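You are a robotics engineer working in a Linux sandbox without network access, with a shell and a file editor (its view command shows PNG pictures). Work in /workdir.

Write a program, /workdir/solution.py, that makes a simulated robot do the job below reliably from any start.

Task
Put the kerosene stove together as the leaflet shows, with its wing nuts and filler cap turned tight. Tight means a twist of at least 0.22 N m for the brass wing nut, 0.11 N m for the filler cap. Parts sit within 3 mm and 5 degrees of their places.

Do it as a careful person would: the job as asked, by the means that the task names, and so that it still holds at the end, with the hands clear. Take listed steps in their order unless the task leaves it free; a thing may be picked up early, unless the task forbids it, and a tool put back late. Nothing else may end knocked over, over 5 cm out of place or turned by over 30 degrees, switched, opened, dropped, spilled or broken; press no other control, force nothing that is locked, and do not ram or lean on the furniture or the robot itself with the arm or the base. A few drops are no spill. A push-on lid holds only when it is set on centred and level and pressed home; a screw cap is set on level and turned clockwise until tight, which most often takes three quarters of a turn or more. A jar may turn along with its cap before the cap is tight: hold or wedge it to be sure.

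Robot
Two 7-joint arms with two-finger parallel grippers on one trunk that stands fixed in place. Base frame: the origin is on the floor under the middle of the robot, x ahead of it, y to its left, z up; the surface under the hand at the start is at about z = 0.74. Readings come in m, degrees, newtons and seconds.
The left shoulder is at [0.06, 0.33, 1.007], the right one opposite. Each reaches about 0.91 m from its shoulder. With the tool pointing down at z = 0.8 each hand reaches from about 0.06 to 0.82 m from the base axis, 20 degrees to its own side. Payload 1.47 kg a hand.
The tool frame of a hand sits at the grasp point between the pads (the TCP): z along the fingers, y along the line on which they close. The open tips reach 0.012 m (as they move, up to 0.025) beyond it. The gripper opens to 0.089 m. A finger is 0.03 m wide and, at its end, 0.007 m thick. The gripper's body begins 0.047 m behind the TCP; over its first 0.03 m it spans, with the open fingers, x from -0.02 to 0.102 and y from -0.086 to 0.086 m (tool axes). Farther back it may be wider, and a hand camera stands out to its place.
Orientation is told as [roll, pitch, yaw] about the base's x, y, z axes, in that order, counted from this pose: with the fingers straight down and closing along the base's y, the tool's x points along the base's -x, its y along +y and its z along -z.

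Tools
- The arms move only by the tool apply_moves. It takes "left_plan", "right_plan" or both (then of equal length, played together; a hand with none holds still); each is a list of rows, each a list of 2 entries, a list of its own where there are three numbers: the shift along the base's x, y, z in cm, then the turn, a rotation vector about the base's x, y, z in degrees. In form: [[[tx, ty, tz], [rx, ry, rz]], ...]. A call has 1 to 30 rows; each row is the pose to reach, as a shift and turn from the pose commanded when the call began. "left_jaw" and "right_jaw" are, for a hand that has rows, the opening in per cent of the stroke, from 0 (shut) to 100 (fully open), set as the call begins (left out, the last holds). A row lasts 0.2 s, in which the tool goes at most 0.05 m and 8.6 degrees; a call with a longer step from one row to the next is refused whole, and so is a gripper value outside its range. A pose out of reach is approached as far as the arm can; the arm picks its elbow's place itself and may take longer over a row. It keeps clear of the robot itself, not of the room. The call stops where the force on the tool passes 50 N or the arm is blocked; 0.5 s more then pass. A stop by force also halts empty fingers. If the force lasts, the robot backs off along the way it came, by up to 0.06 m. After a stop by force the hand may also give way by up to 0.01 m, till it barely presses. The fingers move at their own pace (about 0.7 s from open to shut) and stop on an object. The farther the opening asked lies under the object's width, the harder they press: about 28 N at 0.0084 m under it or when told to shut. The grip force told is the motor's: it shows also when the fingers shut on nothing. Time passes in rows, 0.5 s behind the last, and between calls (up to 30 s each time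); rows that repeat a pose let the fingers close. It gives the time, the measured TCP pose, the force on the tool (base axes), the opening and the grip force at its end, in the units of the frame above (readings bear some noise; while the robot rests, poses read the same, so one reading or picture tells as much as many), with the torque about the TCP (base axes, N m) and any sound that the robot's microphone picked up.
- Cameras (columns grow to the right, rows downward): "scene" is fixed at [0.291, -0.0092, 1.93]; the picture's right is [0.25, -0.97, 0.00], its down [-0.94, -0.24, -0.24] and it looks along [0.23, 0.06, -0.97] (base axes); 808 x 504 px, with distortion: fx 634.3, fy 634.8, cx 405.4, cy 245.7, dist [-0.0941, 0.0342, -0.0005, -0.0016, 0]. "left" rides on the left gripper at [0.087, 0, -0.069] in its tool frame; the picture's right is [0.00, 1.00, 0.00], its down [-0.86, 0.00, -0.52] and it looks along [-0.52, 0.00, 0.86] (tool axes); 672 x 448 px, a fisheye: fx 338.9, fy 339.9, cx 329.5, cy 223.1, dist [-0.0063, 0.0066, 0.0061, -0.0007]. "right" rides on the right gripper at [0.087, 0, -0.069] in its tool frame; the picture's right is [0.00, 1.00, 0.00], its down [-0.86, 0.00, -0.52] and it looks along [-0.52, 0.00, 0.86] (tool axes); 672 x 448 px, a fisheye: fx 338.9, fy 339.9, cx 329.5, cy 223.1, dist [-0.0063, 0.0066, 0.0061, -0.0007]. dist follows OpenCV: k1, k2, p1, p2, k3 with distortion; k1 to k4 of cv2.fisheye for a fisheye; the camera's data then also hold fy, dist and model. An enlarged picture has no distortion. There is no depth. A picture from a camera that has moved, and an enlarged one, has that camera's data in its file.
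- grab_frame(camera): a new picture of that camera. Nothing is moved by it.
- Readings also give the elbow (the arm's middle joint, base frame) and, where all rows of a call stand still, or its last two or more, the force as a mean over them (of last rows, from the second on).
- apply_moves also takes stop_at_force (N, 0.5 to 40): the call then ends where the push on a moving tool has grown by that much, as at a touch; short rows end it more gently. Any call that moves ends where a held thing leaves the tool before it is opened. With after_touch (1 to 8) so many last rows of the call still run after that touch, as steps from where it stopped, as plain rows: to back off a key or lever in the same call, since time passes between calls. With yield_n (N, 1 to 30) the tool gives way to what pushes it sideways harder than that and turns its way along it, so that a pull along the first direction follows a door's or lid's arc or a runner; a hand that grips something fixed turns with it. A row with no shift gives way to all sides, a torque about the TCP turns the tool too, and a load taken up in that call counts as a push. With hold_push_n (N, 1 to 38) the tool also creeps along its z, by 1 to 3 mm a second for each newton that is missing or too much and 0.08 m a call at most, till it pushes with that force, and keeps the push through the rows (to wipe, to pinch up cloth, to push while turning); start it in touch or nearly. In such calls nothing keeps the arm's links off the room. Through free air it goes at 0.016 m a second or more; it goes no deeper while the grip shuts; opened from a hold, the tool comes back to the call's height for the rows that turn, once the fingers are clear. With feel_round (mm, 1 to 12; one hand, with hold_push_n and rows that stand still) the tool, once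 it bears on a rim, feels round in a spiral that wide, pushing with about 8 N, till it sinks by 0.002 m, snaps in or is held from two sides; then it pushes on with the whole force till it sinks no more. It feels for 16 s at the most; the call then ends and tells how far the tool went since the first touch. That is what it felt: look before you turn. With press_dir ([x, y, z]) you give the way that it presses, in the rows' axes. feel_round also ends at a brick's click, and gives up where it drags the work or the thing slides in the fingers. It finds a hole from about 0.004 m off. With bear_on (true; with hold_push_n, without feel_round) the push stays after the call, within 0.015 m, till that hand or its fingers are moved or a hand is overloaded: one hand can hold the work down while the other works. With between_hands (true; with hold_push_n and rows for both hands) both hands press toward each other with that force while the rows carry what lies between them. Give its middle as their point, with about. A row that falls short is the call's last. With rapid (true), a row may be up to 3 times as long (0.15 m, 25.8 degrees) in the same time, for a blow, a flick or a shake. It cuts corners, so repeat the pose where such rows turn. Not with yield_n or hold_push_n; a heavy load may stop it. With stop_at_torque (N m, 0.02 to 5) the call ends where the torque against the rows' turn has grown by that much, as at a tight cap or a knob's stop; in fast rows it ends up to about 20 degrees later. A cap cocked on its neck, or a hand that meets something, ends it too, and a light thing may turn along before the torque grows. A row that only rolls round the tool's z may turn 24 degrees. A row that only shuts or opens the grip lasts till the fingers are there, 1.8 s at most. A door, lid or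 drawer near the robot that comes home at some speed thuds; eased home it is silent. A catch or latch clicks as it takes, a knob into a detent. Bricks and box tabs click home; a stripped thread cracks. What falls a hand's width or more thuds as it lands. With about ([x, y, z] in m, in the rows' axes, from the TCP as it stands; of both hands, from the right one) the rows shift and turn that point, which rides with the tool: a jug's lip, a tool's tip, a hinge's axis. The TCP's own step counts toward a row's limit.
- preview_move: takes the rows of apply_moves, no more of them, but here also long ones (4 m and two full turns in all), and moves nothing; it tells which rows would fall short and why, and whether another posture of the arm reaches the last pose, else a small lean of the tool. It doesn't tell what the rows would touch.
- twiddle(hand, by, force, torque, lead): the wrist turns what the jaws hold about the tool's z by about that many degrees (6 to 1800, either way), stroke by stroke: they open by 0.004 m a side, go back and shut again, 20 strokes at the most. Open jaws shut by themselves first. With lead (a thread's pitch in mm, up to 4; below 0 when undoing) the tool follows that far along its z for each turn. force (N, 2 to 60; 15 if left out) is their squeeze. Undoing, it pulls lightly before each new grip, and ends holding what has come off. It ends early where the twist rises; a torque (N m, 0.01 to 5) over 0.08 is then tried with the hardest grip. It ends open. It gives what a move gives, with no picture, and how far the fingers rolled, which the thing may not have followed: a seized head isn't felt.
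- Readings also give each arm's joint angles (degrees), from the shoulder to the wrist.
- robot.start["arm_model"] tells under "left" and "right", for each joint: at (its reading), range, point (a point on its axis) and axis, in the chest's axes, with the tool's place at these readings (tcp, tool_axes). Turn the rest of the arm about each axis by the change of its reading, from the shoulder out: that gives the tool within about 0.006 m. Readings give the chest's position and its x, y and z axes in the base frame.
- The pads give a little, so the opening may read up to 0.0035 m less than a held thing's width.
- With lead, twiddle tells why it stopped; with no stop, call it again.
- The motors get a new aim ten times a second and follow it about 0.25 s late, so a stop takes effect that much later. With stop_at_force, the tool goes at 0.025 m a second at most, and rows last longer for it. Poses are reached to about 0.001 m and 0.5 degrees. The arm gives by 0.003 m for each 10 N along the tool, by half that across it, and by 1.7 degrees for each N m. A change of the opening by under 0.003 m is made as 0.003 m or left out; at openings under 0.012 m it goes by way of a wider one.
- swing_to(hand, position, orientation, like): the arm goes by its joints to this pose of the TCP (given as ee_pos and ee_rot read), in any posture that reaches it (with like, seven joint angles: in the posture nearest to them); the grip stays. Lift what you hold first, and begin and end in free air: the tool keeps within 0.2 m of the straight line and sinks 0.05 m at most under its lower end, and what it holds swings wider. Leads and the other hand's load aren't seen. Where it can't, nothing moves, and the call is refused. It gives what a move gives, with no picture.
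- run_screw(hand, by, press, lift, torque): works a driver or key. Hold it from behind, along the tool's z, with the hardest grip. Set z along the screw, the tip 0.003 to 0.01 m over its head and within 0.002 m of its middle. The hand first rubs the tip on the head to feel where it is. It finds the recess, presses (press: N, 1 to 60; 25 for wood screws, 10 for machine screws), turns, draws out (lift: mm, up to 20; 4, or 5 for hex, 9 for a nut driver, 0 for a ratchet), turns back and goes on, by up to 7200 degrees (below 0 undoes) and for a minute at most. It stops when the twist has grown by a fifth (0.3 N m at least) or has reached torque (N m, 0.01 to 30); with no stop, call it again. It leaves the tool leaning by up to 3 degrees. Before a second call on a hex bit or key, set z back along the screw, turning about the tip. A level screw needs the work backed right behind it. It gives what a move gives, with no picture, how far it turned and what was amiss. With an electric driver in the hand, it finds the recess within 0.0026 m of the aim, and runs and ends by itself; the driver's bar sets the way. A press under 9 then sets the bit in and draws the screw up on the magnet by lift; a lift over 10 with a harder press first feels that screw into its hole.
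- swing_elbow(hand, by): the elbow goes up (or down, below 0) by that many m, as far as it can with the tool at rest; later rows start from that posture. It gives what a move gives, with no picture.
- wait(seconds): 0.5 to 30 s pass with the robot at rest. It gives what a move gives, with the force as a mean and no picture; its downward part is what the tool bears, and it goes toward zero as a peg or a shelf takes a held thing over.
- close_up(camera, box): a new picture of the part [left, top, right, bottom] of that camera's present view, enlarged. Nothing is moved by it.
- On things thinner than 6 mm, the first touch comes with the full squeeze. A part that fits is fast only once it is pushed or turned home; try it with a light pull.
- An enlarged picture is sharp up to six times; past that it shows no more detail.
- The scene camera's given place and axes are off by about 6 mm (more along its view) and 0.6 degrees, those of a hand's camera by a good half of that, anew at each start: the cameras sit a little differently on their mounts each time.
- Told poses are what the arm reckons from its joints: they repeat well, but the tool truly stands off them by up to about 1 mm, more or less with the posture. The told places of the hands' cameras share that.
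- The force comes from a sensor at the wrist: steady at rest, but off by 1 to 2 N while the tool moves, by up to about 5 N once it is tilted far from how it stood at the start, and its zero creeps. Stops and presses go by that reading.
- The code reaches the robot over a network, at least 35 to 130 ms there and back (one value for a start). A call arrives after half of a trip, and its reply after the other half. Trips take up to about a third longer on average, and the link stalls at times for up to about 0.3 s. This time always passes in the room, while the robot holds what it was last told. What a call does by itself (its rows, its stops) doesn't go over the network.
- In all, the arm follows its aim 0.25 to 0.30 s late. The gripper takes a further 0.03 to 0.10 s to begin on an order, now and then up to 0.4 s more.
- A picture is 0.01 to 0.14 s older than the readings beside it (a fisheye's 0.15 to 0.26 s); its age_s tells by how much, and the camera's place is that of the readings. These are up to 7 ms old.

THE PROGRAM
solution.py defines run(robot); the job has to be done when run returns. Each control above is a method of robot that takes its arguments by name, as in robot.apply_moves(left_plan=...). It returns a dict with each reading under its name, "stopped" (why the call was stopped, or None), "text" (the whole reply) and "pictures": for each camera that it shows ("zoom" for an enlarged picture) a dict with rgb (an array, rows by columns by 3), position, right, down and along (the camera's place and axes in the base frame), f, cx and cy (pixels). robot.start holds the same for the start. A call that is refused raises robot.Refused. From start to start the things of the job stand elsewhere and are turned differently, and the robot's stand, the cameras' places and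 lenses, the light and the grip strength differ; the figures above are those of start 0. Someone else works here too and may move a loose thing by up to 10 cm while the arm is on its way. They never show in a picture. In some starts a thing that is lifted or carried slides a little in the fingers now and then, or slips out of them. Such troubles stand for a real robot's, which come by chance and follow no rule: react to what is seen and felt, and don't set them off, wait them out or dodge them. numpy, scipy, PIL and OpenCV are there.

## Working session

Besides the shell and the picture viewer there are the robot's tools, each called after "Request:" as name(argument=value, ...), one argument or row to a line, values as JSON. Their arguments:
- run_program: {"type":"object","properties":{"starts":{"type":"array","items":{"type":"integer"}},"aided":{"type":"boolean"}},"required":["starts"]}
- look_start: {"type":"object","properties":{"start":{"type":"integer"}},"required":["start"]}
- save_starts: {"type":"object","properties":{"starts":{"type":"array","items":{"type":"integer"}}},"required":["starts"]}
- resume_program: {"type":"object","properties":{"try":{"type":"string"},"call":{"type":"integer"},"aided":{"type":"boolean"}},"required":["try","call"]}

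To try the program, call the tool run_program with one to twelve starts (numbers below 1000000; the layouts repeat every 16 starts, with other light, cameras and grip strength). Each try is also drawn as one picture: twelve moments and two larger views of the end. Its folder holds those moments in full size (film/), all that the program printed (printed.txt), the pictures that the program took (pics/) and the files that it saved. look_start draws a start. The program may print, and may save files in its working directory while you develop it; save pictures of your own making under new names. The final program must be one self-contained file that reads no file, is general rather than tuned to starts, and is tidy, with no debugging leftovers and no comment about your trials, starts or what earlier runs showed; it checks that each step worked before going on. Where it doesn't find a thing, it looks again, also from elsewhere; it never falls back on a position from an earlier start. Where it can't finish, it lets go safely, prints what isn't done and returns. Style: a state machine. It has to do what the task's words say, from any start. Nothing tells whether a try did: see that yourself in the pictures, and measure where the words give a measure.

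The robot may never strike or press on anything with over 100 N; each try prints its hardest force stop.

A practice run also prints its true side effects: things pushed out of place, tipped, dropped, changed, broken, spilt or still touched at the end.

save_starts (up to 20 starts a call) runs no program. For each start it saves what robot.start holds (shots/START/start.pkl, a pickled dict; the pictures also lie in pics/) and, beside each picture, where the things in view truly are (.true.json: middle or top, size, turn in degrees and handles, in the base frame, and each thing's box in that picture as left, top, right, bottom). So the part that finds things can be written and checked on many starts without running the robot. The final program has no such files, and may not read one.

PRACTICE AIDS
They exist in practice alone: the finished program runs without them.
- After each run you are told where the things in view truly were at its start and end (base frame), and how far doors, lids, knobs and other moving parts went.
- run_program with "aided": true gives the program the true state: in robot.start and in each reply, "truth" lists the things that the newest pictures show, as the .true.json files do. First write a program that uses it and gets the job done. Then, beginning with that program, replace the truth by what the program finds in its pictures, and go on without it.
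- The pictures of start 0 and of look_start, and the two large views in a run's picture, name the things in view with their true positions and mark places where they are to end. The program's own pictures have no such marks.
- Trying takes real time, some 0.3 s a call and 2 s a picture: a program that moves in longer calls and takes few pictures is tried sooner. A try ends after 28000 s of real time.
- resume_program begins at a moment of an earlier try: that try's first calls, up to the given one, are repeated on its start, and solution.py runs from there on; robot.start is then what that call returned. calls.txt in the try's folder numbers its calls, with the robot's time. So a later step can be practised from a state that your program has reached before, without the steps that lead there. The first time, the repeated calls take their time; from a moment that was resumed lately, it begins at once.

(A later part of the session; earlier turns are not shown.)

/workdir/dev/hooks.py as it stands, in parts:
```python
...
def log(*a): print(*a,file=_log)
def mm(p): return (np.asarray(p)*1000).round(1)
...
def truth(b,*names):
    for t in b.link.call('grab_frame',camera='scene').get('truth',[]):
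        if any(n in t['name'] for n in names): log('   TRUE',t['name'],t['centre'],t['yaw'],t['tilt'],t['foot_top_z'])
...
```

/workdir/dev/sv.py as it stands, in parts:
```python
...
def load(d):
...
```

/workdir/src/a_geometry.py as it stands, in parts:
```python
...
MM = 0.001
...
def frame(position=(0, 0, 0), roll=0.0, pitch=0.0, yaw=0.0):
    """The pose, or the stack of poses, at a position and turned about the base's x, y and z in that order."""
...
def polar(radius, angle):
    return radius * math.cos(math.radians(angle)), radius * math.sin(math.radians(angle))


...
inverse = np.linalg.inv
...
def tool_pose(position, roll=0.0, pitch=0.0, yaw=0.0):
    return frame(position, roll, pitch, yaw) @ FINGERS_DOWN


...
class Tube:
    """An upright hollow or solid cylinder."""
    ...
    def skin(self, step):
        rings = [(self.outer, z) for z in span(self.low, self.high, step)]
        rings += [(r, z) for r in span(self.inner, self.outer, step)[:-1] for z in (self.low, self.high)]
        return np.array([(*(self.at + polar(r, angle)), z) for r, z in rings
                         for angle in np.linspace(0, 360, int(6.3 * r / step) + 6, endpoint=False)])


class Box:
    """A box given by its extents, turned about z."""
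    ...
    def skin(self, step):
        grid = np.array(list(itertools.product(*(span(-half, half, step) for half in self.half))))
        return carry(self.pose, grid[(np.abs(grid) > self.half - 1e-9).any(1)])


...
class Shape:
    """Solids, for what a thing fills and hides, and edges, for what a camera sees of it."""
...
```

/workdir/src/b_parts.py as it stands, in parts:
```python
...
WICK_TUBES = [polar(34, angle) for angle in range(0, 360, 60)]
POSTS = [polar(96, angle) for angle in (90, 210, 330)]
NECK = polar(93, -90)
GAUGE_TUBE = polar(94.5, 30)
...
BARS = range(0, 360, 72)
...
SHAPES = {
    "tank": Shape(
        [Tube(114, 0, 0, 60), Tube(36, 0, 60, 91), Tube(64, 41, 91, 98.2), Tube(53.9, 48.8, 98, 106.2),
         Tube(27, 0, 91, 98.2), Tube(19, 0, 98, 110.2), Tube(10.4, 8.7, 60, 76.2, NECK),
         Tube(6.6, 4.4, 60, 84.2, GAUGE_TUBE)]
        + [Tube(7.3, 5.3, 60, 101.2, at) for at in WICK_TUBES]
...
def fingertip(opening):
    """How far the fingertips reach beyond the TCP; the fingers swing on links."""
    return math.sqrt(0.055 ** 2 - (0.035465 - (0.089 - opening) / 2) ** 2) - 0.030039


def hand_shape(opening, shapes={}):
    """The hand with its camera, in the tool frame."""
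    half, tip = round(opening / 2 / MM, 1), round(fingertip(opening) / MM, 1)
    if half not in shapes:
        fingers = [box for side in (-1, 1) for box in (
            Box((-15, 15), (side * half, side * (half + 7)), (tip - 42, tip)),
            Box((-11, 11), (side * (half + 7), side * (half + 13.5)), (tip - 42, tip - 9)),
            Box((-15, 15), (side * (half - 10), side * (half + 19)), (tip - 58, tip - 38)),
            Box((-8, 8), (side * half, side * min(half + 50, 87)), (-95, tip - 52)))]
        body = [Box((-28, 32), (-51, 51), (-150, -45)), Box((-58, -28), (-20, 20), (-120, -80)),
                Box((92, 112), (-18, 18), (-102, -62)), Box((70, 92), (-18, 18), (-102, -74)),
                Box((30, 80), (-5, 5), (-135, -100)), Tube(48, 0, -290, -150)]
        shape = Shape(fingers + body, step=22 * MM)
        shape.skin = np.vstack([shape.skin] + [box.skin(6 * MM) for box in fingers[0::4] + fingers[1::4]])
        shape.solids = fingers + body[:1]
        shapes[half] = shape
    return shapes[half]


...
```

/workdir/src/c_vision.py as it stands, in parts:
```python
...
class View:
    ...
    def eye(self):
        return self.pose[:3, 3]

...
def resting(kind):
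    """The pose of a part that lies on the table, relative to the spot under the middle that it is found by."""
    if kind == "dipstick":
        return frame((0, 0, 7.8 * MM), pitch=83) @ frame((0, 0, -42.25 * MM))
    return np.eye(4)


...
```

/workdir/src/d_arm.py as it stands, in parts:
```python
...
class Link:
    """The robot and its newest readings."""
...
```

```bash
cd /workdir && cat src/d_arm.py src/e_bench.py src/f_task.py dev/hooks.py dev/e10.py
```

```text
# -------------------------------------------------------------------------------------------------- arms

STROKE = 0.089
CAMERA = frame((0.087, 0, -0.069), pitch=-31.17) @ frame(yaw=90)


def straight(start, end, step=0.04, turn=8.0):
    """Poses along the straight way from one pose to another."""
    shift, rotation = step_between(start, end)
    count = max(1, math.ceil(length(shift) / step), math.ceil(length(rotation) / turn))
    poses = np.array([twist(np.r_[0, 0, 0, rotation * (index + 1) / count]) @ start for index in range(count)])
    poses[:, :3, 3] = start[:3, 3] + shift * np.arange(1, count + 1)[:, None] / count
    return poses


class Link:
    """The robot and its newest readings."""

    def __init__(self, robot):
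        self.robot, self.readings = robot, dict(robot.start)

    def call(self, control, **arguments):
        try:
            reply = getattr(self.robot, control)(**arguments)
        except self.robot.Refused as refusal:
            raise Trouble(f"{control} was refused: {refusal}") from None
        self.readings.update(reply)
        return reply


class Arm:
    """One arm with its gripper and camera."""

    UPPER, FOREARM, HAND = (0.293, 0.0525), (0.3425, 0.0775), (0.247, 0.076)

    def __init__(self, link, side):
        self.link, self.side = link, side
        self.outward = 1 if side == "left" else -1
        self.shoulder = np.array([0.06, 0.33 * self.outward, 1.007])
        self.aim = self.pose
        self.mount = np.eye(4)
        self.white = None
        self.lens = View(link.readings["pictures"][side], None, self.mount, None)
        self.load = None

    def reading(self, name):
        return np.array(self.link.readings[f"{self.side}_{name}"], float)

    @property
    def pose(self):
        return tool_pose(self.reading("ee_pos"), *self.reading("ee_rot"))

    @property
    def opening(self):
        return float(self.reading("width"))

    def joints(self, poses):
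        """The joint angles that give the poses with the elbow straight up, and how much room they leave."""
        across, along = poses[..., :3, 0], poses[..., :3, 2]
        hub = poses[..., :3, 3] - self.HAND[0] * along - self.shoulder
        upper, lower = math.hypot(*self.UPPER), math.hypot(*self.FOREARM)
        kinks = math.atan2(*self.UPPER[::-1]), math.atan2(*self.FOREARM[::-1])
        forearm = unit(hub * (1, 1, 0))
        for _ in range(10):
            offset = unit(forearm - dot(forearm, along)[..., None] * along)
            wrist = hub - self.HAND[1] * offset
            reach, heading = length(wrist), np.arctan2(wrist[..., 1], wrist[..., 0])
            elbow = np.arccos(np.clip((upper ** 2 + lower ** 2 - reach ** 2) / (2 * upper * lower), -1, 1)) - sum(kinks)
            lift = (np.arctan2(length(wrist[..., :2]), wrist[..., 2]) - kinks[0]
                    - np.arccos(np.clip((upper ** 2 + reach ** 2 - lower ** 2) / (2 * upper * reach), -1, 1)))
            slope = lift + np.pi - elbow
            forearm = np.stack([np.sin(slope) * np.cos(heading), np.sin(slope) * np.sin(heading), np.cos(slope)], -1)
        normal = np.stack([-np.sin(heading), np.cos(heading), 0 * heading], -1)
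        hinge = unit(np.cross(forearm, along))
        roll = np.arctan2(dot(np.cross(normal, hinge), forearm), dot(normal, hinge))
        bend = np.arccos(np.clip(dot(forearm, along), -1, 1))
        spin = np.arctan2(dot(np.cross(offset, across), along), dot(offset, across))
        angles = np.degrees(np.stack([heading, lift, 0 * lift, np.pi - elbow, roll, bend, spin], -1))
        room = np.min([(upper + lower - 0.006 - reach) * 400, (length(wrist[..., :2]) - 0.12) * 400,
                       174 - angles[..., 3], angles[..., 5] - 12, 110 - np.abs(angles[..., 4]),
                       152 - np.abs(angles[..., 6]), 110 - np.abs(angles[..., 0])], 0)
        return angles * np.where(np.arange(7) % 2, 1, -self.outward), room

    def room(self, poses):
        """Roughly how many degrees the tightest joint has to spare at each pose; below zero it is out of reach."""
        return self.joints(poses)[1]

    def swept(self, waypoints, step=0.04, turn=8.0):
        """Poses along the way through the waypoints, going round the shoulder and never past the wrist's stop."""
        offset, angles = waypoints[:, :3, 3] - self.shoulder, tool_angles(waypoints)
        spin = wrap(angles[:, 2] - bearing(offset) - 180)
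        knots = np.column_stack([bearing(offset), length(offset[:, :2]), offset[:, 2], angles[:, :2], spin])
        shares = np.linspace(0, len(knots) - 1, 60 * len(knots) - 59)
        for _ in range(2):
            heading, radius, height, roll, pitch, spin = (np.interp(shares, range(len(knots)), k) for k in knots.T)
            offset = np.column_stack([radius * np.cos(np.radians(heading)), radius * np.sin(np.radians(heading)), height])
            poses = tool_pose(self.shoulder + offset, roll, pitch, spin + heading + 180)
            shifts, turns = step_between(poses[:-1], poses[1:])
            rows = np.r_[0, np.cumsum(np.maximum(length(shifts) / step, length(turns) / turn) + 1e-9)]
            shares = np.interp(np.linspace(0, rows[-1], math.ceil(rows[-1]) + 1), rows, shares)
        return poses[1:]

    def follow(self, poses, opening=None, **options):
        """Goes through the poses, one a row; tells why the robot stopped on the way, if it did."""
        poses = np.reshape(poses, (-1, 4, 4))
        if opening is not None:
            options[f"{self.side}_jaw"] = float(np.clip(100 * opening / STROKE, 0, 100))
        while len(poses):
            shifts, turns = step_between(self.aim, poses[:30])
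            count = max(1, int(np.argmax(np.r_[length(turns), 180] > 168)))
            rows = [[(100 * shift).tolist(), turn.tolist()] for shift, turn in zip(shifts[:count], turns[:count])]
            stopped = self.link.call("apply_moves", **{f"{self.side}_plan": rows}, **options)["stopped"]
            if stopped:
                self.aim = self.pose
                return stopped
            self.aim, poses = poses[count - 1], poses[count:]
        return None

    def go(self, pose, opening=None, step=0.04, **options):
        return self.follow(straight(self.aim, pose, step), opening, **options)

    def touch(self, pose, force=4.0):
        """Goes slowly toward the pose; tells whether it met something on the way."""
        return bool(self.go(pose, step=5 * MM, stop_at_force=force))

    def set_jaws(self, opening):
        self.follow(self.aim, opening)

    def settle(self, pose, tolerance=0.35 * MM):
        """Goes to a nearby pose and works off the play of the joints."""
        self.go(pose, step=0.015)
        for _ in range(5):
            shift, turn = step_between(self.pose, pose)
            if length(shift[:2]) < tolerance:
                return
            self.follow(shifted(pose, *0.55 * shift[:2]))
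            self.aim = pose

    def swing(self, pose):
        """Goes by the joints to a pose in free air, into the posture with the elbow up."""
        self.link.call("swing_to", hand=self.side, position=pose[:3, 3].tolist(),
                       orientation=tool_angles(pose).tolist(), like=self.joints(pose)[0].tolist())
        self.aim = pose

    def round_shoulder(self, heading, radius, height, pitch=0.0):
        """A pose with the camera on the far side; the heading counts toward the arm's own side."""
        heading *= self.outward
        return tool_pose((*(self.shoulder[:2] + polar(radius, heading)), height), 0, pitch, heading + 180)

    def hand(self, pose=None, opening=None):
        shape = hand_shape(self.opening if opening is None else opening)
        return Thing("hand", shape, self.pose if pose is None else pose)

    def look(self, points=None):
        """A picture from the hand's camera: the whole view, or an enlarged one round the points."""
        if points is None:
            picture = self.link.call("grab_frame", camera=self.side)["pictures"][self.side]
            return View(picture, self.hand(), self.mount, self.white)
        pixels, size = self.lens.pixels(carry(inverse(self.pose @ CAMERA @ self.mount), points)), self.lens.size
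        low, high = np.clip(pixels.min(0) - 8, 0, size), np.clip(pixels.max(0) + 8, 0, size)
        half = np.clip((high - low).max() / 2, 45, size.min() / 2)
        middle = np.clip((low + high) / 2, half, size - half)
        box = [int(value) for value in (*(middle - half), *(middle + half))]
        picture = self.link.call("close_up", camera=self.side, box=box)["pictures"]["zoom"]
        return View(picture, self.hand(), self.mount, self.white)


# ------------------------------------------------------------------------------------ the table and paths

ROOMY = 0.03
LIFT = 0.095
HEADROOM = TABLE + 0.265


class Bench:
    """What stands where, and the ways round it."""

    def __init__(self, arms):
        self.arms = arms
        self.things = []
        self.seats = {}
        self.outline = None

    def all(self, kind):
        return [thing for thing in self.things if thing.kind == kind]

    @property
    def tank(self):
        return self.all("tank")[0]

    def others(self, *left_out):
        return [thing for thing in self.things if thing not in left_out]

    def put(self, thing, pose):
        """Notes a thing's pose; what sits in or on it goes along."""
        thing.pose = pose
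        for part, (holder, seat) in self.seats.items():
            if holder is thing:
                part.pose = pose @ seat

    def seat(self, part, holder, pose):
        part.pose = pose
        self.seats[part] = holder, inverse(holder.pose) @ pose

    def take_outline(self):
        """The parts' common outline lies on the table, and neither the leaflet nor a wall stands within it."""
        points = np.vstack([carry(thing.pose, thing.shape.skin) for thing in self.things])
        self.outline = cv2.convexHull(points[:, :2].astype(np.float32))[:, 0]

    def depth_in_outline(self, point):
        return cv2.pointPolygonTest(self.outline, (float(point[0]), float(point[1])), True)

    def room_clearance(self, points):
        """The distance of the points from the table and from where the unseen parts of the room may begin."""
        corners = self.outline[np.argsort(self.outline[:, 1])]
        chord = np.interp(corners[:, 1], corners[[0, -1], 1], corners[[0, -1], 0])
        back = corners[corners[:, 0] >= chord - 1e-6]
        beyond = np.interp(points[..., 1], back[:, 1], back[:, 0]) + 0.07 - points[..., 0]
        right, left = min(corners[0, 1] - 0.22, -0.6), max(corners[-1, 1] + 0.22, 0.6)
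        return np.min([points[..., 2] - TABLE, np.maximum(beyond, points[..., 2] - HEADROOM),
                       points[..., 1] - right, left - points[..., 1]], 0)

    def clearance(self, arm, poses, opening, skip=(), load=None, table=True):
        """How near the hand, and a load given by its pose in the tool, comes to anything at each pose."""
        skin = hand_shape(opening).skin
        if load is not None:
            skin = np.vstack([skin, carry(load.pose, load.shape.skin[::max(1, len(load.shape.skin) // 600)])])
        points = carry(poses, skin)
        nearest = np.minimum(self.room_clearance(points if table else points + (0, 0, 4 * MM)), ROOMY)
        for thing in self.others(*skip) + [other.hand() for other in self.arms if other is not arm]:
            nearest = np.minimum(nearest, thing.distance(points, ROOMY))
        return nearest.min(-1)

    def route(self, arm, goal, opening, skip=(), load=None):
        """The rows of a free way to the goal, or None."""
        ends = np.array([arm.aim, goal])
        slack = self.clearance(arm, ends, opening, skip, load)
        tightest = min(0, arm.room(ends).min() - 1)
        ways = [ends]
        for height, farthest in itertools.product(np.arange(ends[:, 2, 3].max(), 1.24, 0.035), (1, 0.62, 0.5)):
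            offsets = ends[:, :2, 3] - arm.shoulder[:2]
            raised = ends.copy()
            raised[:, :2, 3] = arm.shoulder[:2] + unit(offsets) * np.clip(length(offsets), 0.3, farthest)[:, None]
            raised[:, 2, 3] = height
            ways.append(np.array([ends[0], *raised, ends[1]]))
        for way in ways:
            poses = arm.swept(way, 0.015, 6)
            if arm.room(poses).min() < tightest:
                continue
            gone = np.arange(len(poses)) * 0.015
            needed = np.minimum(np.minimum(slack[0] + 0.12 * gone, slack[1] + 0.12 * gone[::-1]), ROOMY) - 4 * MM
            if all((self.clearance(arm, poses[part::4], opening, skip, load) >= needed[part::4]).all()
                   for part in range(min(4, len(poses)))):
                return arm.swept(way)
        return None

    def travel(self, arm, goal, opening=None):
        """Takes the hand, and what it holds, to the goal."""
        widest = max(arm.opening, opening or 0)
        load = arm.load and arm.load.thing.at(arm.load.pose)
        rows = self.route(arm, goal, widest, [arm.load.thing] if arm.load else [], load)
        if rows is None:
            raise Trouble(f"the {arm.side} hand has no free way")
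        stopped = arm.follow(rows, opening)
        if stopped:
            raise Trouble(f"the {arm.side} hand was stopped on its way ({stopped})")

    def viewpoints(self, arm, point, distances):
        """Free poses from which the hand's camera faces the point, with the camera's lean from upright for each."""
        grid = np.array(list(itertools.product(range(0, 360, 20), (-15, 0, 15, 30, 45), (-25, 0, 25), distances)))
        poses = tool_pose((0, 0, 0), grid[:, 2], grid[:, 1], grid[:, 0])
        cameras = poses @ CAMERA
        poses[:, :3, 3] = point - grid[:, 3:] * cameras[:, :3, 2] - cameras[:, :3, 3]
        poses = poses[(arm.room(poses) > 8) & (poses[:, 2, 3] > TABLE + 0.14)]
        if len(poses):
            poses = poses[self.clearance(arm, poses, arm.opening) >= ROOMY]
        return poses, np.degrees(np.arccos(-(poses @ CAMERA)[:, 2, 2]))


# ----------------------------------------------------------------------------------------------- the job

WORKSPACE = ((0.16, -0.62), (0.92, 0.74))
SURVEY = ((20, 0.42, 20), (15, 0.62, 35), (-25, 0.62, 35), (-45, 0.44, 20), (-10, 0.40, 15))
PARTS = {"tank": 1, "plate": 1, "pan ring": 1, "chimney": 1, "wide sleeve": 1, "narrow sleeve": 1, "spreader": 1,
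         "rack": 1, "cap": 1, "dipstick": 1, "nut": 3}


@dataclass
class Load:
    thing: Thing
    pose: np.ndarray
    grip: Grip


def around(point, half):
    return point[:2] - half, point[:2] + half


class Builder:
    def __init__(self, robot):
        self.link = Link(robot)
        self.arms = [Arm(self.link, side) for side in ("left", "right")]
        self.bench = Bench(self.arms)
        self.pictures = {}

    def rest_pose(self, arm):
        return arm.round_shoulder(22, 0.31, 1.16)

    def park(self, arm):
        if length(arm.aim[:3, 3] - self.rest_pose(arm)[:3, 3]) > 0.01:
            self.bench.travel(arm, self.rest_pose(arm))

    def scan(self, arm):
        views = []
        for heading, radius, pitch in SURVEY:
            if arm.follow(arm.swept(np.array([arm.aim, arm.round_shoulder(heading, radius, 1.10, pitch)])), STROKE):
                raise Trouble("a hand was stopped while looking round")
            views.append(arm.look())
        arm.white = table_colour(views)
        for view in views:
            view.white = arm.white
        return views

    def survey(self):
        for arm in self.arms[::-1]:
            arm.go(shifted(arm.aim, z=max(0.0, 1.12 - arm.aim[2, 3])))
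        for arm in sorted(self.arms, key=lambda arm: -arm.outward * arm.aim[1, 3]):
            arm.swing(self.rest_pose(arm))
        views = []
        for arm in self.arms[::-1]:
            own = self.scan(arm)
            (_, tank), = search("tank", own, [], WORKSPACE)
            self.bench.things = [tank]
            self.bench.outline = np.float32([(0.1, -0.3), (0.7, -0.3), (0.7, 0.4), (0.1, 0.4)])
            self.calibrate(arm, tank, own)
            views += own
            self.park(arm)
        self.views = views
        for kind, count in list(PARTS.items())[1:]:
            found = search(kind, views, self.bench.things, WORKSPACE, count)
            self.bench.things += [thing for _, thing in found]
        self.bench.take_outline()

    def calibrate(self, arm, tank, views):
        middle = tank.position + (0, 0, 0.1)
        poses, leans = self.bench.viewpoints(arm, middle, (0.26, 0.32))
        poses = poses[(leans < 52) & (poses[:, 2, 3] > HEADROOM)]
        turns = Rotation.from_matrix(poses[:, :3, :3])
        spins = arm.joints(poses)[0][:, 6]
        chosen = [int(np.argmin(spins))]
        for _ in range(3):
            chosen.append(int(np.argmax(np.min([(turns * turns[index].inv()).magnitude() for index in chosen], 0))))
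        close = []
        for index in sorted(chosen, key=lambda index: spins[index]):
            self.bench.travel(arm, poses[index])
            close.append(arm.look(carry(tank.pose, tank.shape.edges[:, :3])))
        tank.pose, arm.mount, match = fit_mount(tank, close + clearest(views, middle, []), [], arm.mount)
        self.close = close
        for view in views + close:
            view.pose = view.told @ arm.mount


# ---- development hooks
import pickle as _pk, time as _time, sys as _sys, os as _os
np.set_printoptions(precision=4,suppress=True,linewidth=170)
_log=open('log.txt','w',buffering=1); _n=[0]; _t0=_time.time()
def log(*a): print(*a,file=_log)
def mm(p): return (np.asarray(p)*1000).round(1)
_call=Link.call
def _logged(self,control,**k):
    r=_call(self,control,**k); _n[0]+=1
    if control in('grab_frame','close_up'): log(f'#{_n[0]} {control}'); return r
    side='left' if 'left_plan' in k or k.get('hand')=='left' else 'right' if 'right_plan' in k or k.get('hand')=='right' else getattr(self,'side','left'); self.side=side
    g=lambda n:r.get(f'{side}_{n}')
    log(f"#{_n[0]} t{r['time']} {side[0]} {len(k.get(side+'_plan',[]))}",{a:(round(b,2) if isinstance(b,float) else b) for a,b in k.items() if 'plan' not in a and a not in('like','position','orientation','hand')} or '',g('ee_pos'),g('ee_rot'),'F',g('ft_force'),'T',g('wrist_torque'),'w',g('width'),g('grip_force'),(r['stopped'] or '')[:110],*[v for a,v in r.items() if 'sound' in a])
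    return r
Link.call=_logged
def overlay(name,v,things,others=(),scale=1.5):
    im=cv2.resize(v.rgb,None,fx=scale,fy=scale,interpolation=cv2.INTER_CUBIC)
    for t in things:
        e=v.visible_edges(t,[o for o in others if o is not t])
        for u in v.project(carry(t.pose,e[:,:3])): cv2.circle(im,tuple((((u+0.5)*scale-0.5)*16).round().astype(int).tolist()),8,(0,255,255),-1,cv2.LINE_AA,4)
    cv2.imwrite(f'o{_n[0]:04d}_{name.replace(" ","_")}.jpg',im[...,::-1])
def save(b,name):
    r=b.link.robot; b.link.robot=None; _pk.dump((b,_n[0]),open(f'{name}.pkl','wb')); b.link.robot=r; log('SAVED',name,'at',_n[0],'real',round(_time.time()-_t0))
class _U(_pk.Unpickler):
    def find_class(s,m,n): return globals()[n] if n in globals() and m.split('.')[0] not in('numpy','scipy','builtins','cv2') else super().find_class(m,n)
def restore(path,robot):
    b,_n[0]=_U(open('/workdir/runs/'+path+'.pkl','rb')).load(); b.link.robot=robot
    for t in b.bench.things: t.shape=SHAPES[t.kind]
    return b
def truth(b,*names):
    for t in b.link.call('grab_frame',camera='scene').get('truth',[]):
        if any(n in t['name'] for n in names): log('   TRUE',t['name'],t['centre'],t['yaw'],t['tilt'],t['foot_top_z'])
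def desc(p): return f"{mm(p[:3,3])} {Rotation.from_matrix(p[:3,:3]).as_euler('xyz',degrees=True).round(2)}"
def run(robot):
    b=Builder(robot); b.survey()
    for t in b.bench.things: log(t.kind,desc(t.pose))
    for a in b.arms: log(desc(a.mount))
    for i in (1,4,6,9): overlay(f'survey{i}',b.views[i],b.bench.things,b.bench.things)
    for i,v in enumerate(b.close): overlay(f'cal{i}',v,[b.bench.tank],scale=1)
    save(b,'surveyed')
```

View /workdir/v/a.png

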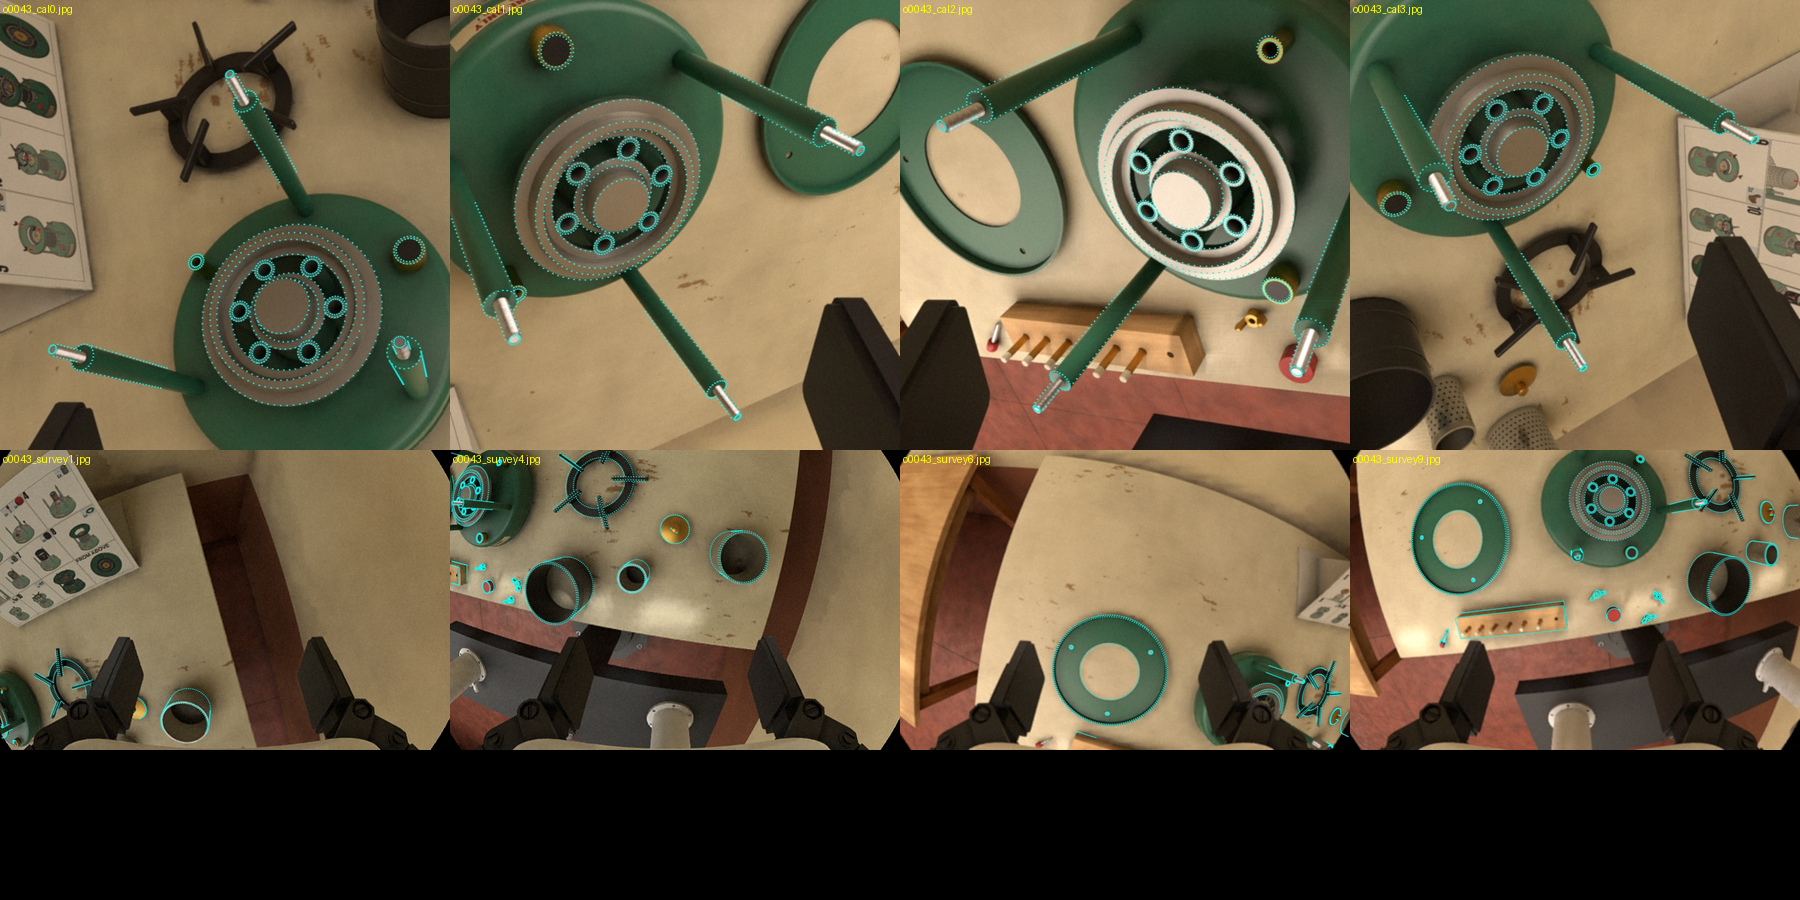

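```bash
cd /workdir && ls runs/015_start0 && cat runs/015_start0/log.txt | cut -c1-220 | head -70; ls start0/pics; python - <<'E'
import json
d=json.load(open('start0/pics/000_scene.true.json')) if __import__('os').path.exists('start0/pics/000_scene.true.json') else None
print(d)
E
ls shots/0 shots/0/*
```

```text
calls.txt
film
film.png
log.txt
o0043_cal0.jpg
o0043_cal1.jpg
o0043_cal2.jpg
o0043_cal3.jpg
o0043_survey1.jpg
o0043_survey4.jpg
o0043_survey6.jpg
o0043_survey9.jpg
pics
printed.txt
solution.py
surveyed.pkl
#1 t0.9 r 1  [0.3904, 0.0327, 1.1193] [-0.1, 0.0, 0.1] F [-0.1, 0.0, 0.0] T [-0.01, -0.02, 0.0] w 0.089 0.0 
#2 t1.9 l 2  [0.3927, 0.3616, 1.1199] [0.0, 0.0, 0.0] F [0.0, 0.2, -0.5] T [-0.02, -0.01, 0.0] w 0.089 0.1 
#3 t5.9 l 0  [0.3473, 0.4461, 1.1603] [0.2, 0.2, -157.7] F [-0.1, 0.3, -0.4] T [-0.03, -0.02, 0.0] w 0.089 0.1 
#4 t9.3 r 0  [0.347, -0.446, 1.1598] [-0.3, 0.0, 157.9] F [0.0, 0.0, -0.2] T [0.0, 0.01, -0.01] w 0.089 0.0 
#5 t10.8 r 4 {'right_jaw': 100.0} [0.454, -0.4739, 1.0998] [0.1, 19.5, 160.1] F [0.5, 0.3, -0.3] T [-0.05, 0.06, -0.03] w 0.089 0.1 
#6 grab_frame
#7 t12.9 r 6 {'right_jaw': 100.0} [0.6586, -0.4905, 1.0998] [0.2, 34.8, 164.9] F [0.8, -0.1, -0.2] T [-0.01, 0.09, -0.02] w 0.089 0.0 
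#8 grab_frame
#9 t15.9 r 11 {'right_jaw': 100.0} [0.6219, -0.0677, 1.0999] [0.2, 35.0, -155.2] F [1.1, -0.1, -0.2] T [0.02, 0.12, 0.02] w 0.089 0.1 
#10 grab_frame
#11 t18.2 r 7 {'right_jaw': 100.0} [0.3703, -0.0188, 1.1001] [-0.2, 20.2, -135.0] F [0.3, -0.1, 0.1] T [0.01, 0.04, 0.01] w 0.089 0.0 
#12 grab_frame
#13 t20.4 r 7 {'right_jaw': 100.0} [0.4532, -0.2608, 1.1001] [0.1, 15.2, -170.0] F [0.3, 0.0, -0.3] T [-0.01, 0.04, 0.0] w 0.089 0.1 
#14 grab_frame
#15 t26.4 r 22  [0.4651, 0.086, 1.0274] [-0.1, -11.5, -2.6] F [0.0, -0.1, -0.1] T [0.0, 0.0, -0.01] w 0.089 0.1 
#16 t27.6 r 3  [0.4439, 0.1386, 1.0174] [-0.3, -14.9, 20.1] F [0.4, 0.1, -0.4] T [-0.01, 0.04, 0.0] w 0.089 0.0 
#17 close_up
#18 t31.0 r 13  [0.5028, 0.1184, 1.0399] [24.8, 30.0, -60.0] F [0.0, -0.4, 0.1] T [0.05, 0.0, -0.01] w 0.089 0.0 
#19 close_up
#20 t34.2 r 12  [0.6212, 0.1104, 1.0394] [-24.9, 14.7, -160.2] F [-0.3, -0.2, 0.0] T [0.03, -0.04, -0.03] w 0.089 0.0 
#21 close_up
#22 t37.7 r 13  [0.4845, 0.1406, 1.0396] [-25.2, 15.0, 99.7] F [0.8, 0.1, -0.1] T [-0.02, 0.09, -0.03] w 0.089 0.0 
#23 close_up
#24 t43.2 r 17  [0.3482, -0.4457, 1.1608] [0.0, 0.0, 158.0] F [-0.2, 0.3, -0.2] T [-0.04, -0.04, -0.01] w 0.089 0.1 
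#25 t44.6 l 4 {'left_jaw': 100.0} [0.4547, 0.4741, 1.1006] [0.0, 19.7, -159.8] F [-0.1, 0.3, 0.3] T [-0.03, 0.0, -0.03] w 0.089 0.0 
#26 grab_frame
#27 t47.4 l 6 {'left_jaw': 100.0} [0.6587, 0.4905, 1.0999] [0.1, 34.9, -165.0] F [-0.1, 0.3, -0.3] T [-0.01, -0.04, -0.03] w 0.089 0.0 
#28 grab_frame
#29 t50.4 l 11 {'left_jaw': 100.0} [0.6216, 0.0693, 1.1005] [-0.1, 34.8, 155.2] F [0.2, 0.6, -0.5] T [-0.06, -0.02, -0.04] w 0.089 0.1 
#30 grab_frame
#31 t53.4 l 7 {'left_jaw': 100.0} [0.3721, 0.0188, 1.0997] [0.0, 20.0, 135.1] F [-0.2, -0.1, -0.3] T [0.01, -0.04, 0.02] w 0.089 0.0 
#32 grab_frame
#33 t55.7 l 7 {'left_jaw': 100.0} [0.4543, 0.2611, 1.0998] [0.0, 14.8, 170.0] F [-0.1, -0.1, -0.1] T [0.04, -0.02, 0.01] w 0.089 0.0 
#34 grab_frame
#35 t61.0 l 14  [0.5259, 0.2887, 1.026] [-25.2, 45.0, 60.1] F [-0.1, 0.0, -0.4] T [-0.03, -0.01, 0.06] w 0.089 0.0 
#36 close_up
#37 t64.3 l 13  [0.485, 0.0936, 1.026] [25.0, -0.2, 0.2] F [-0.2, 0.2, 0.0] T [-0.02, -0.03, -0.04] w 0.089 0.0 
#38 close_up
#39 t70.1 l 21  [0.6079, 0.072, 1.0253] [-25.1, -0.2, 160.1] F [-0.1, -0.1, -0.1] T [0.03, -0.02, -0.03] w 0.089 0.1 
#40 close_up
#41 t74.5 l 14  [0.4929, 0.272, 1.0255] [24.9, 0.0, -100.1] F [-0.3, 0.1, -0.2] T [0.0, -0.06, 0.0] w 0.089 0.0 
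#42 close_up
#43 t77.5 l 8  [0.3474, 0.4463, 1.1597] [0.3, 0.1, -157.7] F [0.1, -0.4, -0.2] T [0.07, 0.02, 0.01] w 0.089 0.0 
tank [564.2 180.  739.9] [  0.01  -0.02 -74.17]
plate [564.8 492.  740. ] [  0.01  -0.   101.54]
pan ring [605. -90. 740.] [ 0.    0.01 59.77]
chimney [385.  -47.6 739.9] [ 0.01 -0.01  0.28]
wide sleeve [ 507.1 -380.2  740. ] [-0.   -0.01  0.29]
narrow sleeve [ 434.6 -197.   740. ] [ 0.01 -0.01  0.1 ]
spreader [ 532.2 -257.1  740. ] [-0.   -0.    0.12]
rack [371.2 410.2 740. ] [ 0.01  0.   87.  ]
cap [345.8 191.5 740. ] [-0.    0.    0.14]
dipstick [368.4 580.6 742.6] [  0.01  82.88 140.15]
nut [392.7 218.  740. ] [ -0.  -0. 107.]
nut [321.6 114.8 740. ] [  0.     0.   106.44]
nut [366.8  89.3 740. ] [-0.    0.   37.52]
[ 0.3 -1.1 -1. ] [-0.13 -0.26  0.11]
[-0.6  1.5 -1.4] [-0.12  0.21  0.03]
000_left.json
000_left.png
000_right.json
000_right.png
000_scene.json
000_scene.png
None
shots/0/start.pkl

shots/0:
pics
start.pkl

shots/0/pics:
000_left.json
000_left.png
000_left.true.json
000_right.json
000_right.png
000_right.true.json
000_scene.json
000_scene.png
000_scene.true.json
```

```bash
cd /workdir && python - <<'E'
import re
p='src/b_parts.py'; s=open(p).read()
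a=s.index('def hand_shape(opening, shapes={}):'); b=s.index('@dataclass\nclass Grip:')
s=s[:a]+'''def hand_shape(opening):
    """The hand with its camera, in the tool frame."""
    return hand_with_gap(round(2 * opening / MM) / 2)


@functools.cache
def hand_with_gap(gap):
    half, tip = gap / 2, fingertip(gap * MM) / MM
    fingers = [box for side in (-1, 1) for box in (
        Box((-15, 15), (side * half, side * (half + 7)), (tip - 42, tip)),
        Box((-11, 11), (side * (half + 7), side * (half + 13.5)), (tip - 42, tip - 9)),
        Box((-15, 15), (side * (half - 10), side * (half + 19)), (tip - 58, tip - 38)),
        Box((-8, 8), (side * half, side * min(half + 50, 87)), (-95, tip - 52)))]
    body = [Box((-28, 32), (-51, 51), (-150, -45)), Box((-58, -28), (-20, 20), (-120, -80)),
            Box((92, 112), (-18, 18), (-102, -62)), Box((70, 92), (-18, 18), (-102, -74)),
            Box((30, 80), (-5, 5), (-135, -100)), Tube(48, 0, -290, -150)]
    shape = Shape(fingers + body, step=22 * MM)
    shape.skin = np.vstack([shape.skin] + [box.skin(6 * MM) for box in fingers[0::4] + fingers[1::4]])
    shape.solids = fingers + body[:1]
    return shape


'''+'''@dataclass
class Grip:
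    """A way to hold a part: the tool's pose in the part's frame, the part's width there, the opening to come with."""
    pose: np.ndarray
    width: float
    opening: float
    cost: float = 0.0

    def turned(self, yaw):
        return Grip(frame(yaw=yaw) @ self.pose, self.width, self.opening, self.cost)


def pinches(point, depth, width, opening, pitches=(0, 10, -10, 20, -20, 30, -30), base=np.eye(4)):
    """Grips on a point, closing along y, with the lowest corner of the fingertips depth under it (all in mm)."""
    grips = []
    for pitch, yaw in itertools.product(pitches, (0, 180)):
        cos, sin = polar(1, abs(pitch))
        inward = min(15, depth / max(2 * sin, 1e-9))
        upward = (depth - inward * sin) / cos
        pad = np.array([np.sign(pitch) * (inward - 15), 0, fingertip(width * MM) / MM - upward])
        pose = base @ tool_pose(np.array(point) * MM, 0, pitch, yaw) @ frame(-pad * MM)
        grips.append(Grip(pose, width * MM, opening * MM, abs(pitch) / 10))
    return grips


ANY_TURN = range(0, 360, 15)
LYING_DIPSTICK = frame((0, 0, 7.8 * MM), pitch=83) @ frame((0, 0, -42.25 * MM))

GRIPS = {
    "wick": (pinches((0, 0, 56), 10, 8, 22, (0, 10, -10, 20, -20)), ANY_TURN[:12]),
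    "dipstick": (pinches((0, 0, 7.5), 6.3, 15, 27, (35, 45, 25, 55, 0, 15, -15), inverse(LYING_DIPSTICK)), [0]),
    "cap": (pinches((0, 0, 11), 7, 30.4, 44, (0,)), ANY_TURN[:12]),
    "narrow sleeve": (pinches((0, 0, 58), 12, 52, 70), ANY_TURN[:12]),
    "spreader": (pinches((0, 0, 22), 9, 15, 34), ANY_TURN[:12]),
    "wide sleeve": (pinches((0, 43.2, 73), 6, 5.7, 22), ANY_TURN),
    "chimney": (pinches((0, 57.5, 79), 6, 5, 22), ANY_TURN),
    "plate": (pinches((0, -90.5, 1), 1, 60, 68, (0,)), ANY_TURN),
    "nut": (pinches((0, 0, 5), 3, 14.5, 26, (0, 10, -10, 20, -20, 30, -30)), [0]),
    "pan ring": (pinches((46, 0, 36), 9, 6, 22), BARS),
    "rack": (pinches((0, 0, 24), 12, 50, 64), [0]),
}


@dataclass
class Seat:
    """Where a part belongs on the tank, with heights in mm.

    Its foot is home at level. Counted from there, it is brought at hover, meets its guide at entry, and is let go
    at drop or, without one, where it bears.
    """
    kind: str
    spot: tuple
    level: float
    hover: float
    entry: float
    drop: float = None
    yaws: range = ANY_TURN

    def pose(self, yaw=0):
        return frame(np.array([*self.spot, self.level]) * MM, yaw=yaw)


MIDDLE = (0, 0)
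LEAFLET = ([Seat("wick", spot, 60, 58, 41, 9) for spot in WICK_TUBES]
           + [Seat("dipstick", GAUGE_TUBE, 60, 40, 24, 3), Seat("cap", NECK, 62, 32, 14),
              Seat("narrow sleeve", MIDDLE, 98.2, 40, 22), Seat("spreader", MIDDLE, 160.2, 25, 6),
              Seat("wide sleeve", MIDDLE, 98.2, 105, 71, 4), Seat("chimney", MIDDLE, 98.2, 105, 78, 6),
              Seat("plate", MIDDLE, 190, 36, 21, yaws=range(0, 360, 120))]
           + [Seat("nut", spot, 192.5, 34, 18.5) for spot in POSTS]
           + [Seat("pan ring", MIDDLE, 186.5, 36, 6, yaws=range(-90, 270, 72))])
'''
open(p,'w').write(s)
p='src/c_vision.py'; s=open(p).read()
s=s.replace('''    if kind == "dipstick":
        return frame((0, 0, 7.8 * MM), pitch=83) @ frame((0, 0, -42.25 * MM))
    return np.eye(4)
''','''    return LYING_DIPSTICK if kind == "dipstick" else np.eye(4)
''')
open(p,'w').write(s)
p='dev/hooks.py'; s=open(p).read()
a=s.index('def save('); b=s.index('def truth(')
s=s[:a]+'''class _P(_pk.Pickler):
    def persistent_id(s,o):
        if isinstance(o,type) and globals().get(o.__name__) is o and o.__module__==Link.__module__: return ('c',o.__name__)
        if isinstance(o,Shape):
            for k,v in SHAPES.items():
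                if v is o: return ('s',k)
        if isinstance(o,Seat): return ('l',[i for i,x in enumerate(LEAFLET) if x is o][0])
        if o is s.robot: return ('r',0)
class _U(_pk.Unpickler):
    def persistent_load(s,p): return globals()[p[1]] if p[0]=='c' else SHAPES[p[1]] if p[0]=='s' else LEAFLET[p[1]] if p[0]=='l' else s.robot
def save(b,name):
    with open(f'{name}.pkl','wb') as f:
        p=_P(f); p.robot=b.link.robot; p.dump((b,_n[0]))
    log('SAVED',name,'at',_n[0],'real',round(_time.time()-_t0))
def restore(path,robot):
    u=_U(open('/workdir/runs/'+path+'.pkl','rb')); u.robot=robot
    b,_n[0]=u.load()
    return b
'''+s[b:]
open(p,'w').write(s)
E
cat dev/lay.py; python dev/lay.py | head -40
```

```text
import pickle, json, numpy as np
from PIL import Image
ims=[]
for s in range(16):
    d=pickle.load(open(f'shots/{s}/start.pkl','rb'))
    ims.append(d['pictures']['scene']['rgb'])
    T={}
    for c in ('scene','left','right'):
        for t in json.load(open(f'shots/{s}/pics/000_{c}.true.json'))['things']:
            T[(t['name'],tuple(t['centre']))]=t
    print('---',s, d['left_ee_pos'], d['right_ee_pos'], d['chest position'], d['pictures']['scene']['position'], d['pictures']['scene']['rgb'].shape,d['pictures']['left']['rgb'].shape, d['pictures']['left']['f'])
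    w=[t for k,t in T.items() if k[0]=='stove wick']
    print('  wicks',len(w),w[0]['centre'],w[-1]['centre'],w[0]['yaw'],w[0]['size'])
    for k,t in T.items():
        if k[0]!='stove wick': print('  ',t['name'],t['centre'],t['size'],t['yaw'],t['tilt'])
for g in range(4):
    sub=[np.array(Image.fromarray(i).resize((808,504))) for i in ims[4*g:4*g+4]]
    Image.fromarray(np.vstack([np.hstack(sub[:2]),np.hstack(sub[2:])])).save(f'v/lay{g}.png')
--- 0 [0.3932, 0.3612, 1.0424] [0.3908, 0.033, 1.1056] [0.0001, 0.0001, 1.007] [ 0.291  -0.0092  1.93  ] (504, 808, 3) (448, 672, 3) 338.9
  wicks 6 [0.374, 0.5, 0.778] [0.366, 0.34, 0.778] -93.0 [0.008, 0.008, 0.06]
   stove tank [0.564, 0.18, 0.845] [0.228, 0.228, 0.211] -74.0 0
   fuel dipstick [0.347, 0.596, 0.746] [0.015, 0.015, 0.051] -128.0 83
   narrow flame sleeve [0.434, -0.197, 0.774] [0.052, 0.051, 0.068] -118.0 0
   flame spreader [0.531, -0.257, 0.754] [0.056, 0.056, 0.028] 176.0 0
   wide flame sleeve [0.505, -0.381, 0.779] [0.092, 0.091, 0.078] 106.0 0
   stove chimney [0.384, -0.048, 0.782] [0.12, 0.12, 0.084] -88.0 0
   stove top plate [0.565, 0.492, 0.746] [0.242, 0.238, 0.012] 102.0 0
   pan ring [0.605, -0.1, 0.76] [0.186, 0.196, 0.041] -84.0 0
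   brass wing nut [0.392, 0.222, 0.749] [0.034, 0.015, 0.018] -74.0 0
   brass wing nut [0.366, 0.089, 0.749] [0.034, 0.015, 0.018] -141.0 0
--- 1 [0.4164, 0.2025, 1.0643] [0.4266, -0.1794, 1.0378] [0.0, 0.0, 1.007] [0.2516 0.0029 1.9026] (504, 808, 3) (448, 672, 3) 338.9
  wicks 6 [0.299, 0.357, 0.778] [0.3, 0.197, 0.778] -89.0 [0.008, 0.008, 0.06]
   stove tank [0.411, 0.009, 0.845] [0.228, 0.228, 0.211] -88.0 0
   fuel dipstick [0.233, 0.414, 0.746] [0.015, 0.015, 0.051] -82.0 83
   narrow flame sleeve [0.406, -0.406, 0.774] [0.052, 0.051, 0.068] 67.0 0
   flame spreader [0.501, -0.43, 0.754] [0.056, 0.056, 0.028] 51.0 0
   wide flame sleeve [0.284, -0.437, 0.779] [0.092, 0.091, 0.078] -92.0 0
   stove chimney [0.301, -0.273, 0.782] [0.12, 0.12, 0.084] -112.0 0
   stove top plate [0.553, 0.31, 0.746] [0.242, 0.238, 0.012] -166.0 0
   pan ring [0.518, -0.229, 0.76] [0.186, 0.196, 0.041] -84.0 0
   brass wing nut [0.301, 0.428, 0.749] [0.034, 0.015, 0.018] -2.0 0
   brass wing nut [0.243, 0.109, 0.749] [0.034, 0.015, 0.018] -87.0 0
--- 2 [0.4373, 0.282, 1.0214] [0.3708, -0.1257, 1.0759] [0.0002, -0.0, 1.007] [ 0.2874 -0.0424  1.9327] (504, 808, 3) (448, 672, 3) 338.9
  wicks 6 [0.441, 0.343, 0.778] [0.444, 0.183, 0.778] -89.0 [0.008, 0.008, 0.06]
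   stove tank [0.638, 0.077, 0.845] [0.228, 0.228, 0.211] 178.0 0
   fuel dipstick [0.36, 0.344, 0.745] [0.015, 0.015, 0.051] 79.0 78
   narrow flame sleeve [0.561, -0.472, 0.774] [0.052, 0.051, 0.068] 175.0 0
   flame spreader [0.66, -0.419, 0.754] [0.056, 0.056, 0.028] 173.0 0
   wide flame sleeve [0.469, -0.335, 0.779] [0.092, 0.091, 0.078] 19.0 0
   stove chimney [0.42, -0.188, 0.782] [0.12, 0.12, 0.084] 166.0 0
   stove top plate [0.71, 0.405, 0.746] [0.242, 0.238, 0.012] -116.0 0
   pan ring [0.651, -0.25, 0.76] [0.186, 0.196, 0.041] 6.0 0
   brass wing nut [0.409, 0.017, 0.749] [0.034, 0.015, 0.018] 39.0 0
   brass wing nut [0.483, 0.007, 0.749] [0.034, 0.015, 0.018] -67.0 0
--- 3 [0.2758, 0.6674, 1.082] [0.3896, -0.0402, 1.0988] [0.0, 0.0, 1.007] [ 0.4505 -0.1277  1.9801] (504, 808, 3) (448, 672, 3) 338.9
  wicks 6 [0.571, 0.518, 0.778] [0.6, 0.361, 0.778] -80.0 [0.008, 0.008, 0.06]
   stove tank [0.725, 0.15, 0.845] [0.228, 0.228, 0.211] -90.0 0
   fuel dipstick [0.707, 0.34, 0.746] [0.015, 0.015, 0.051] -172.0 83
```

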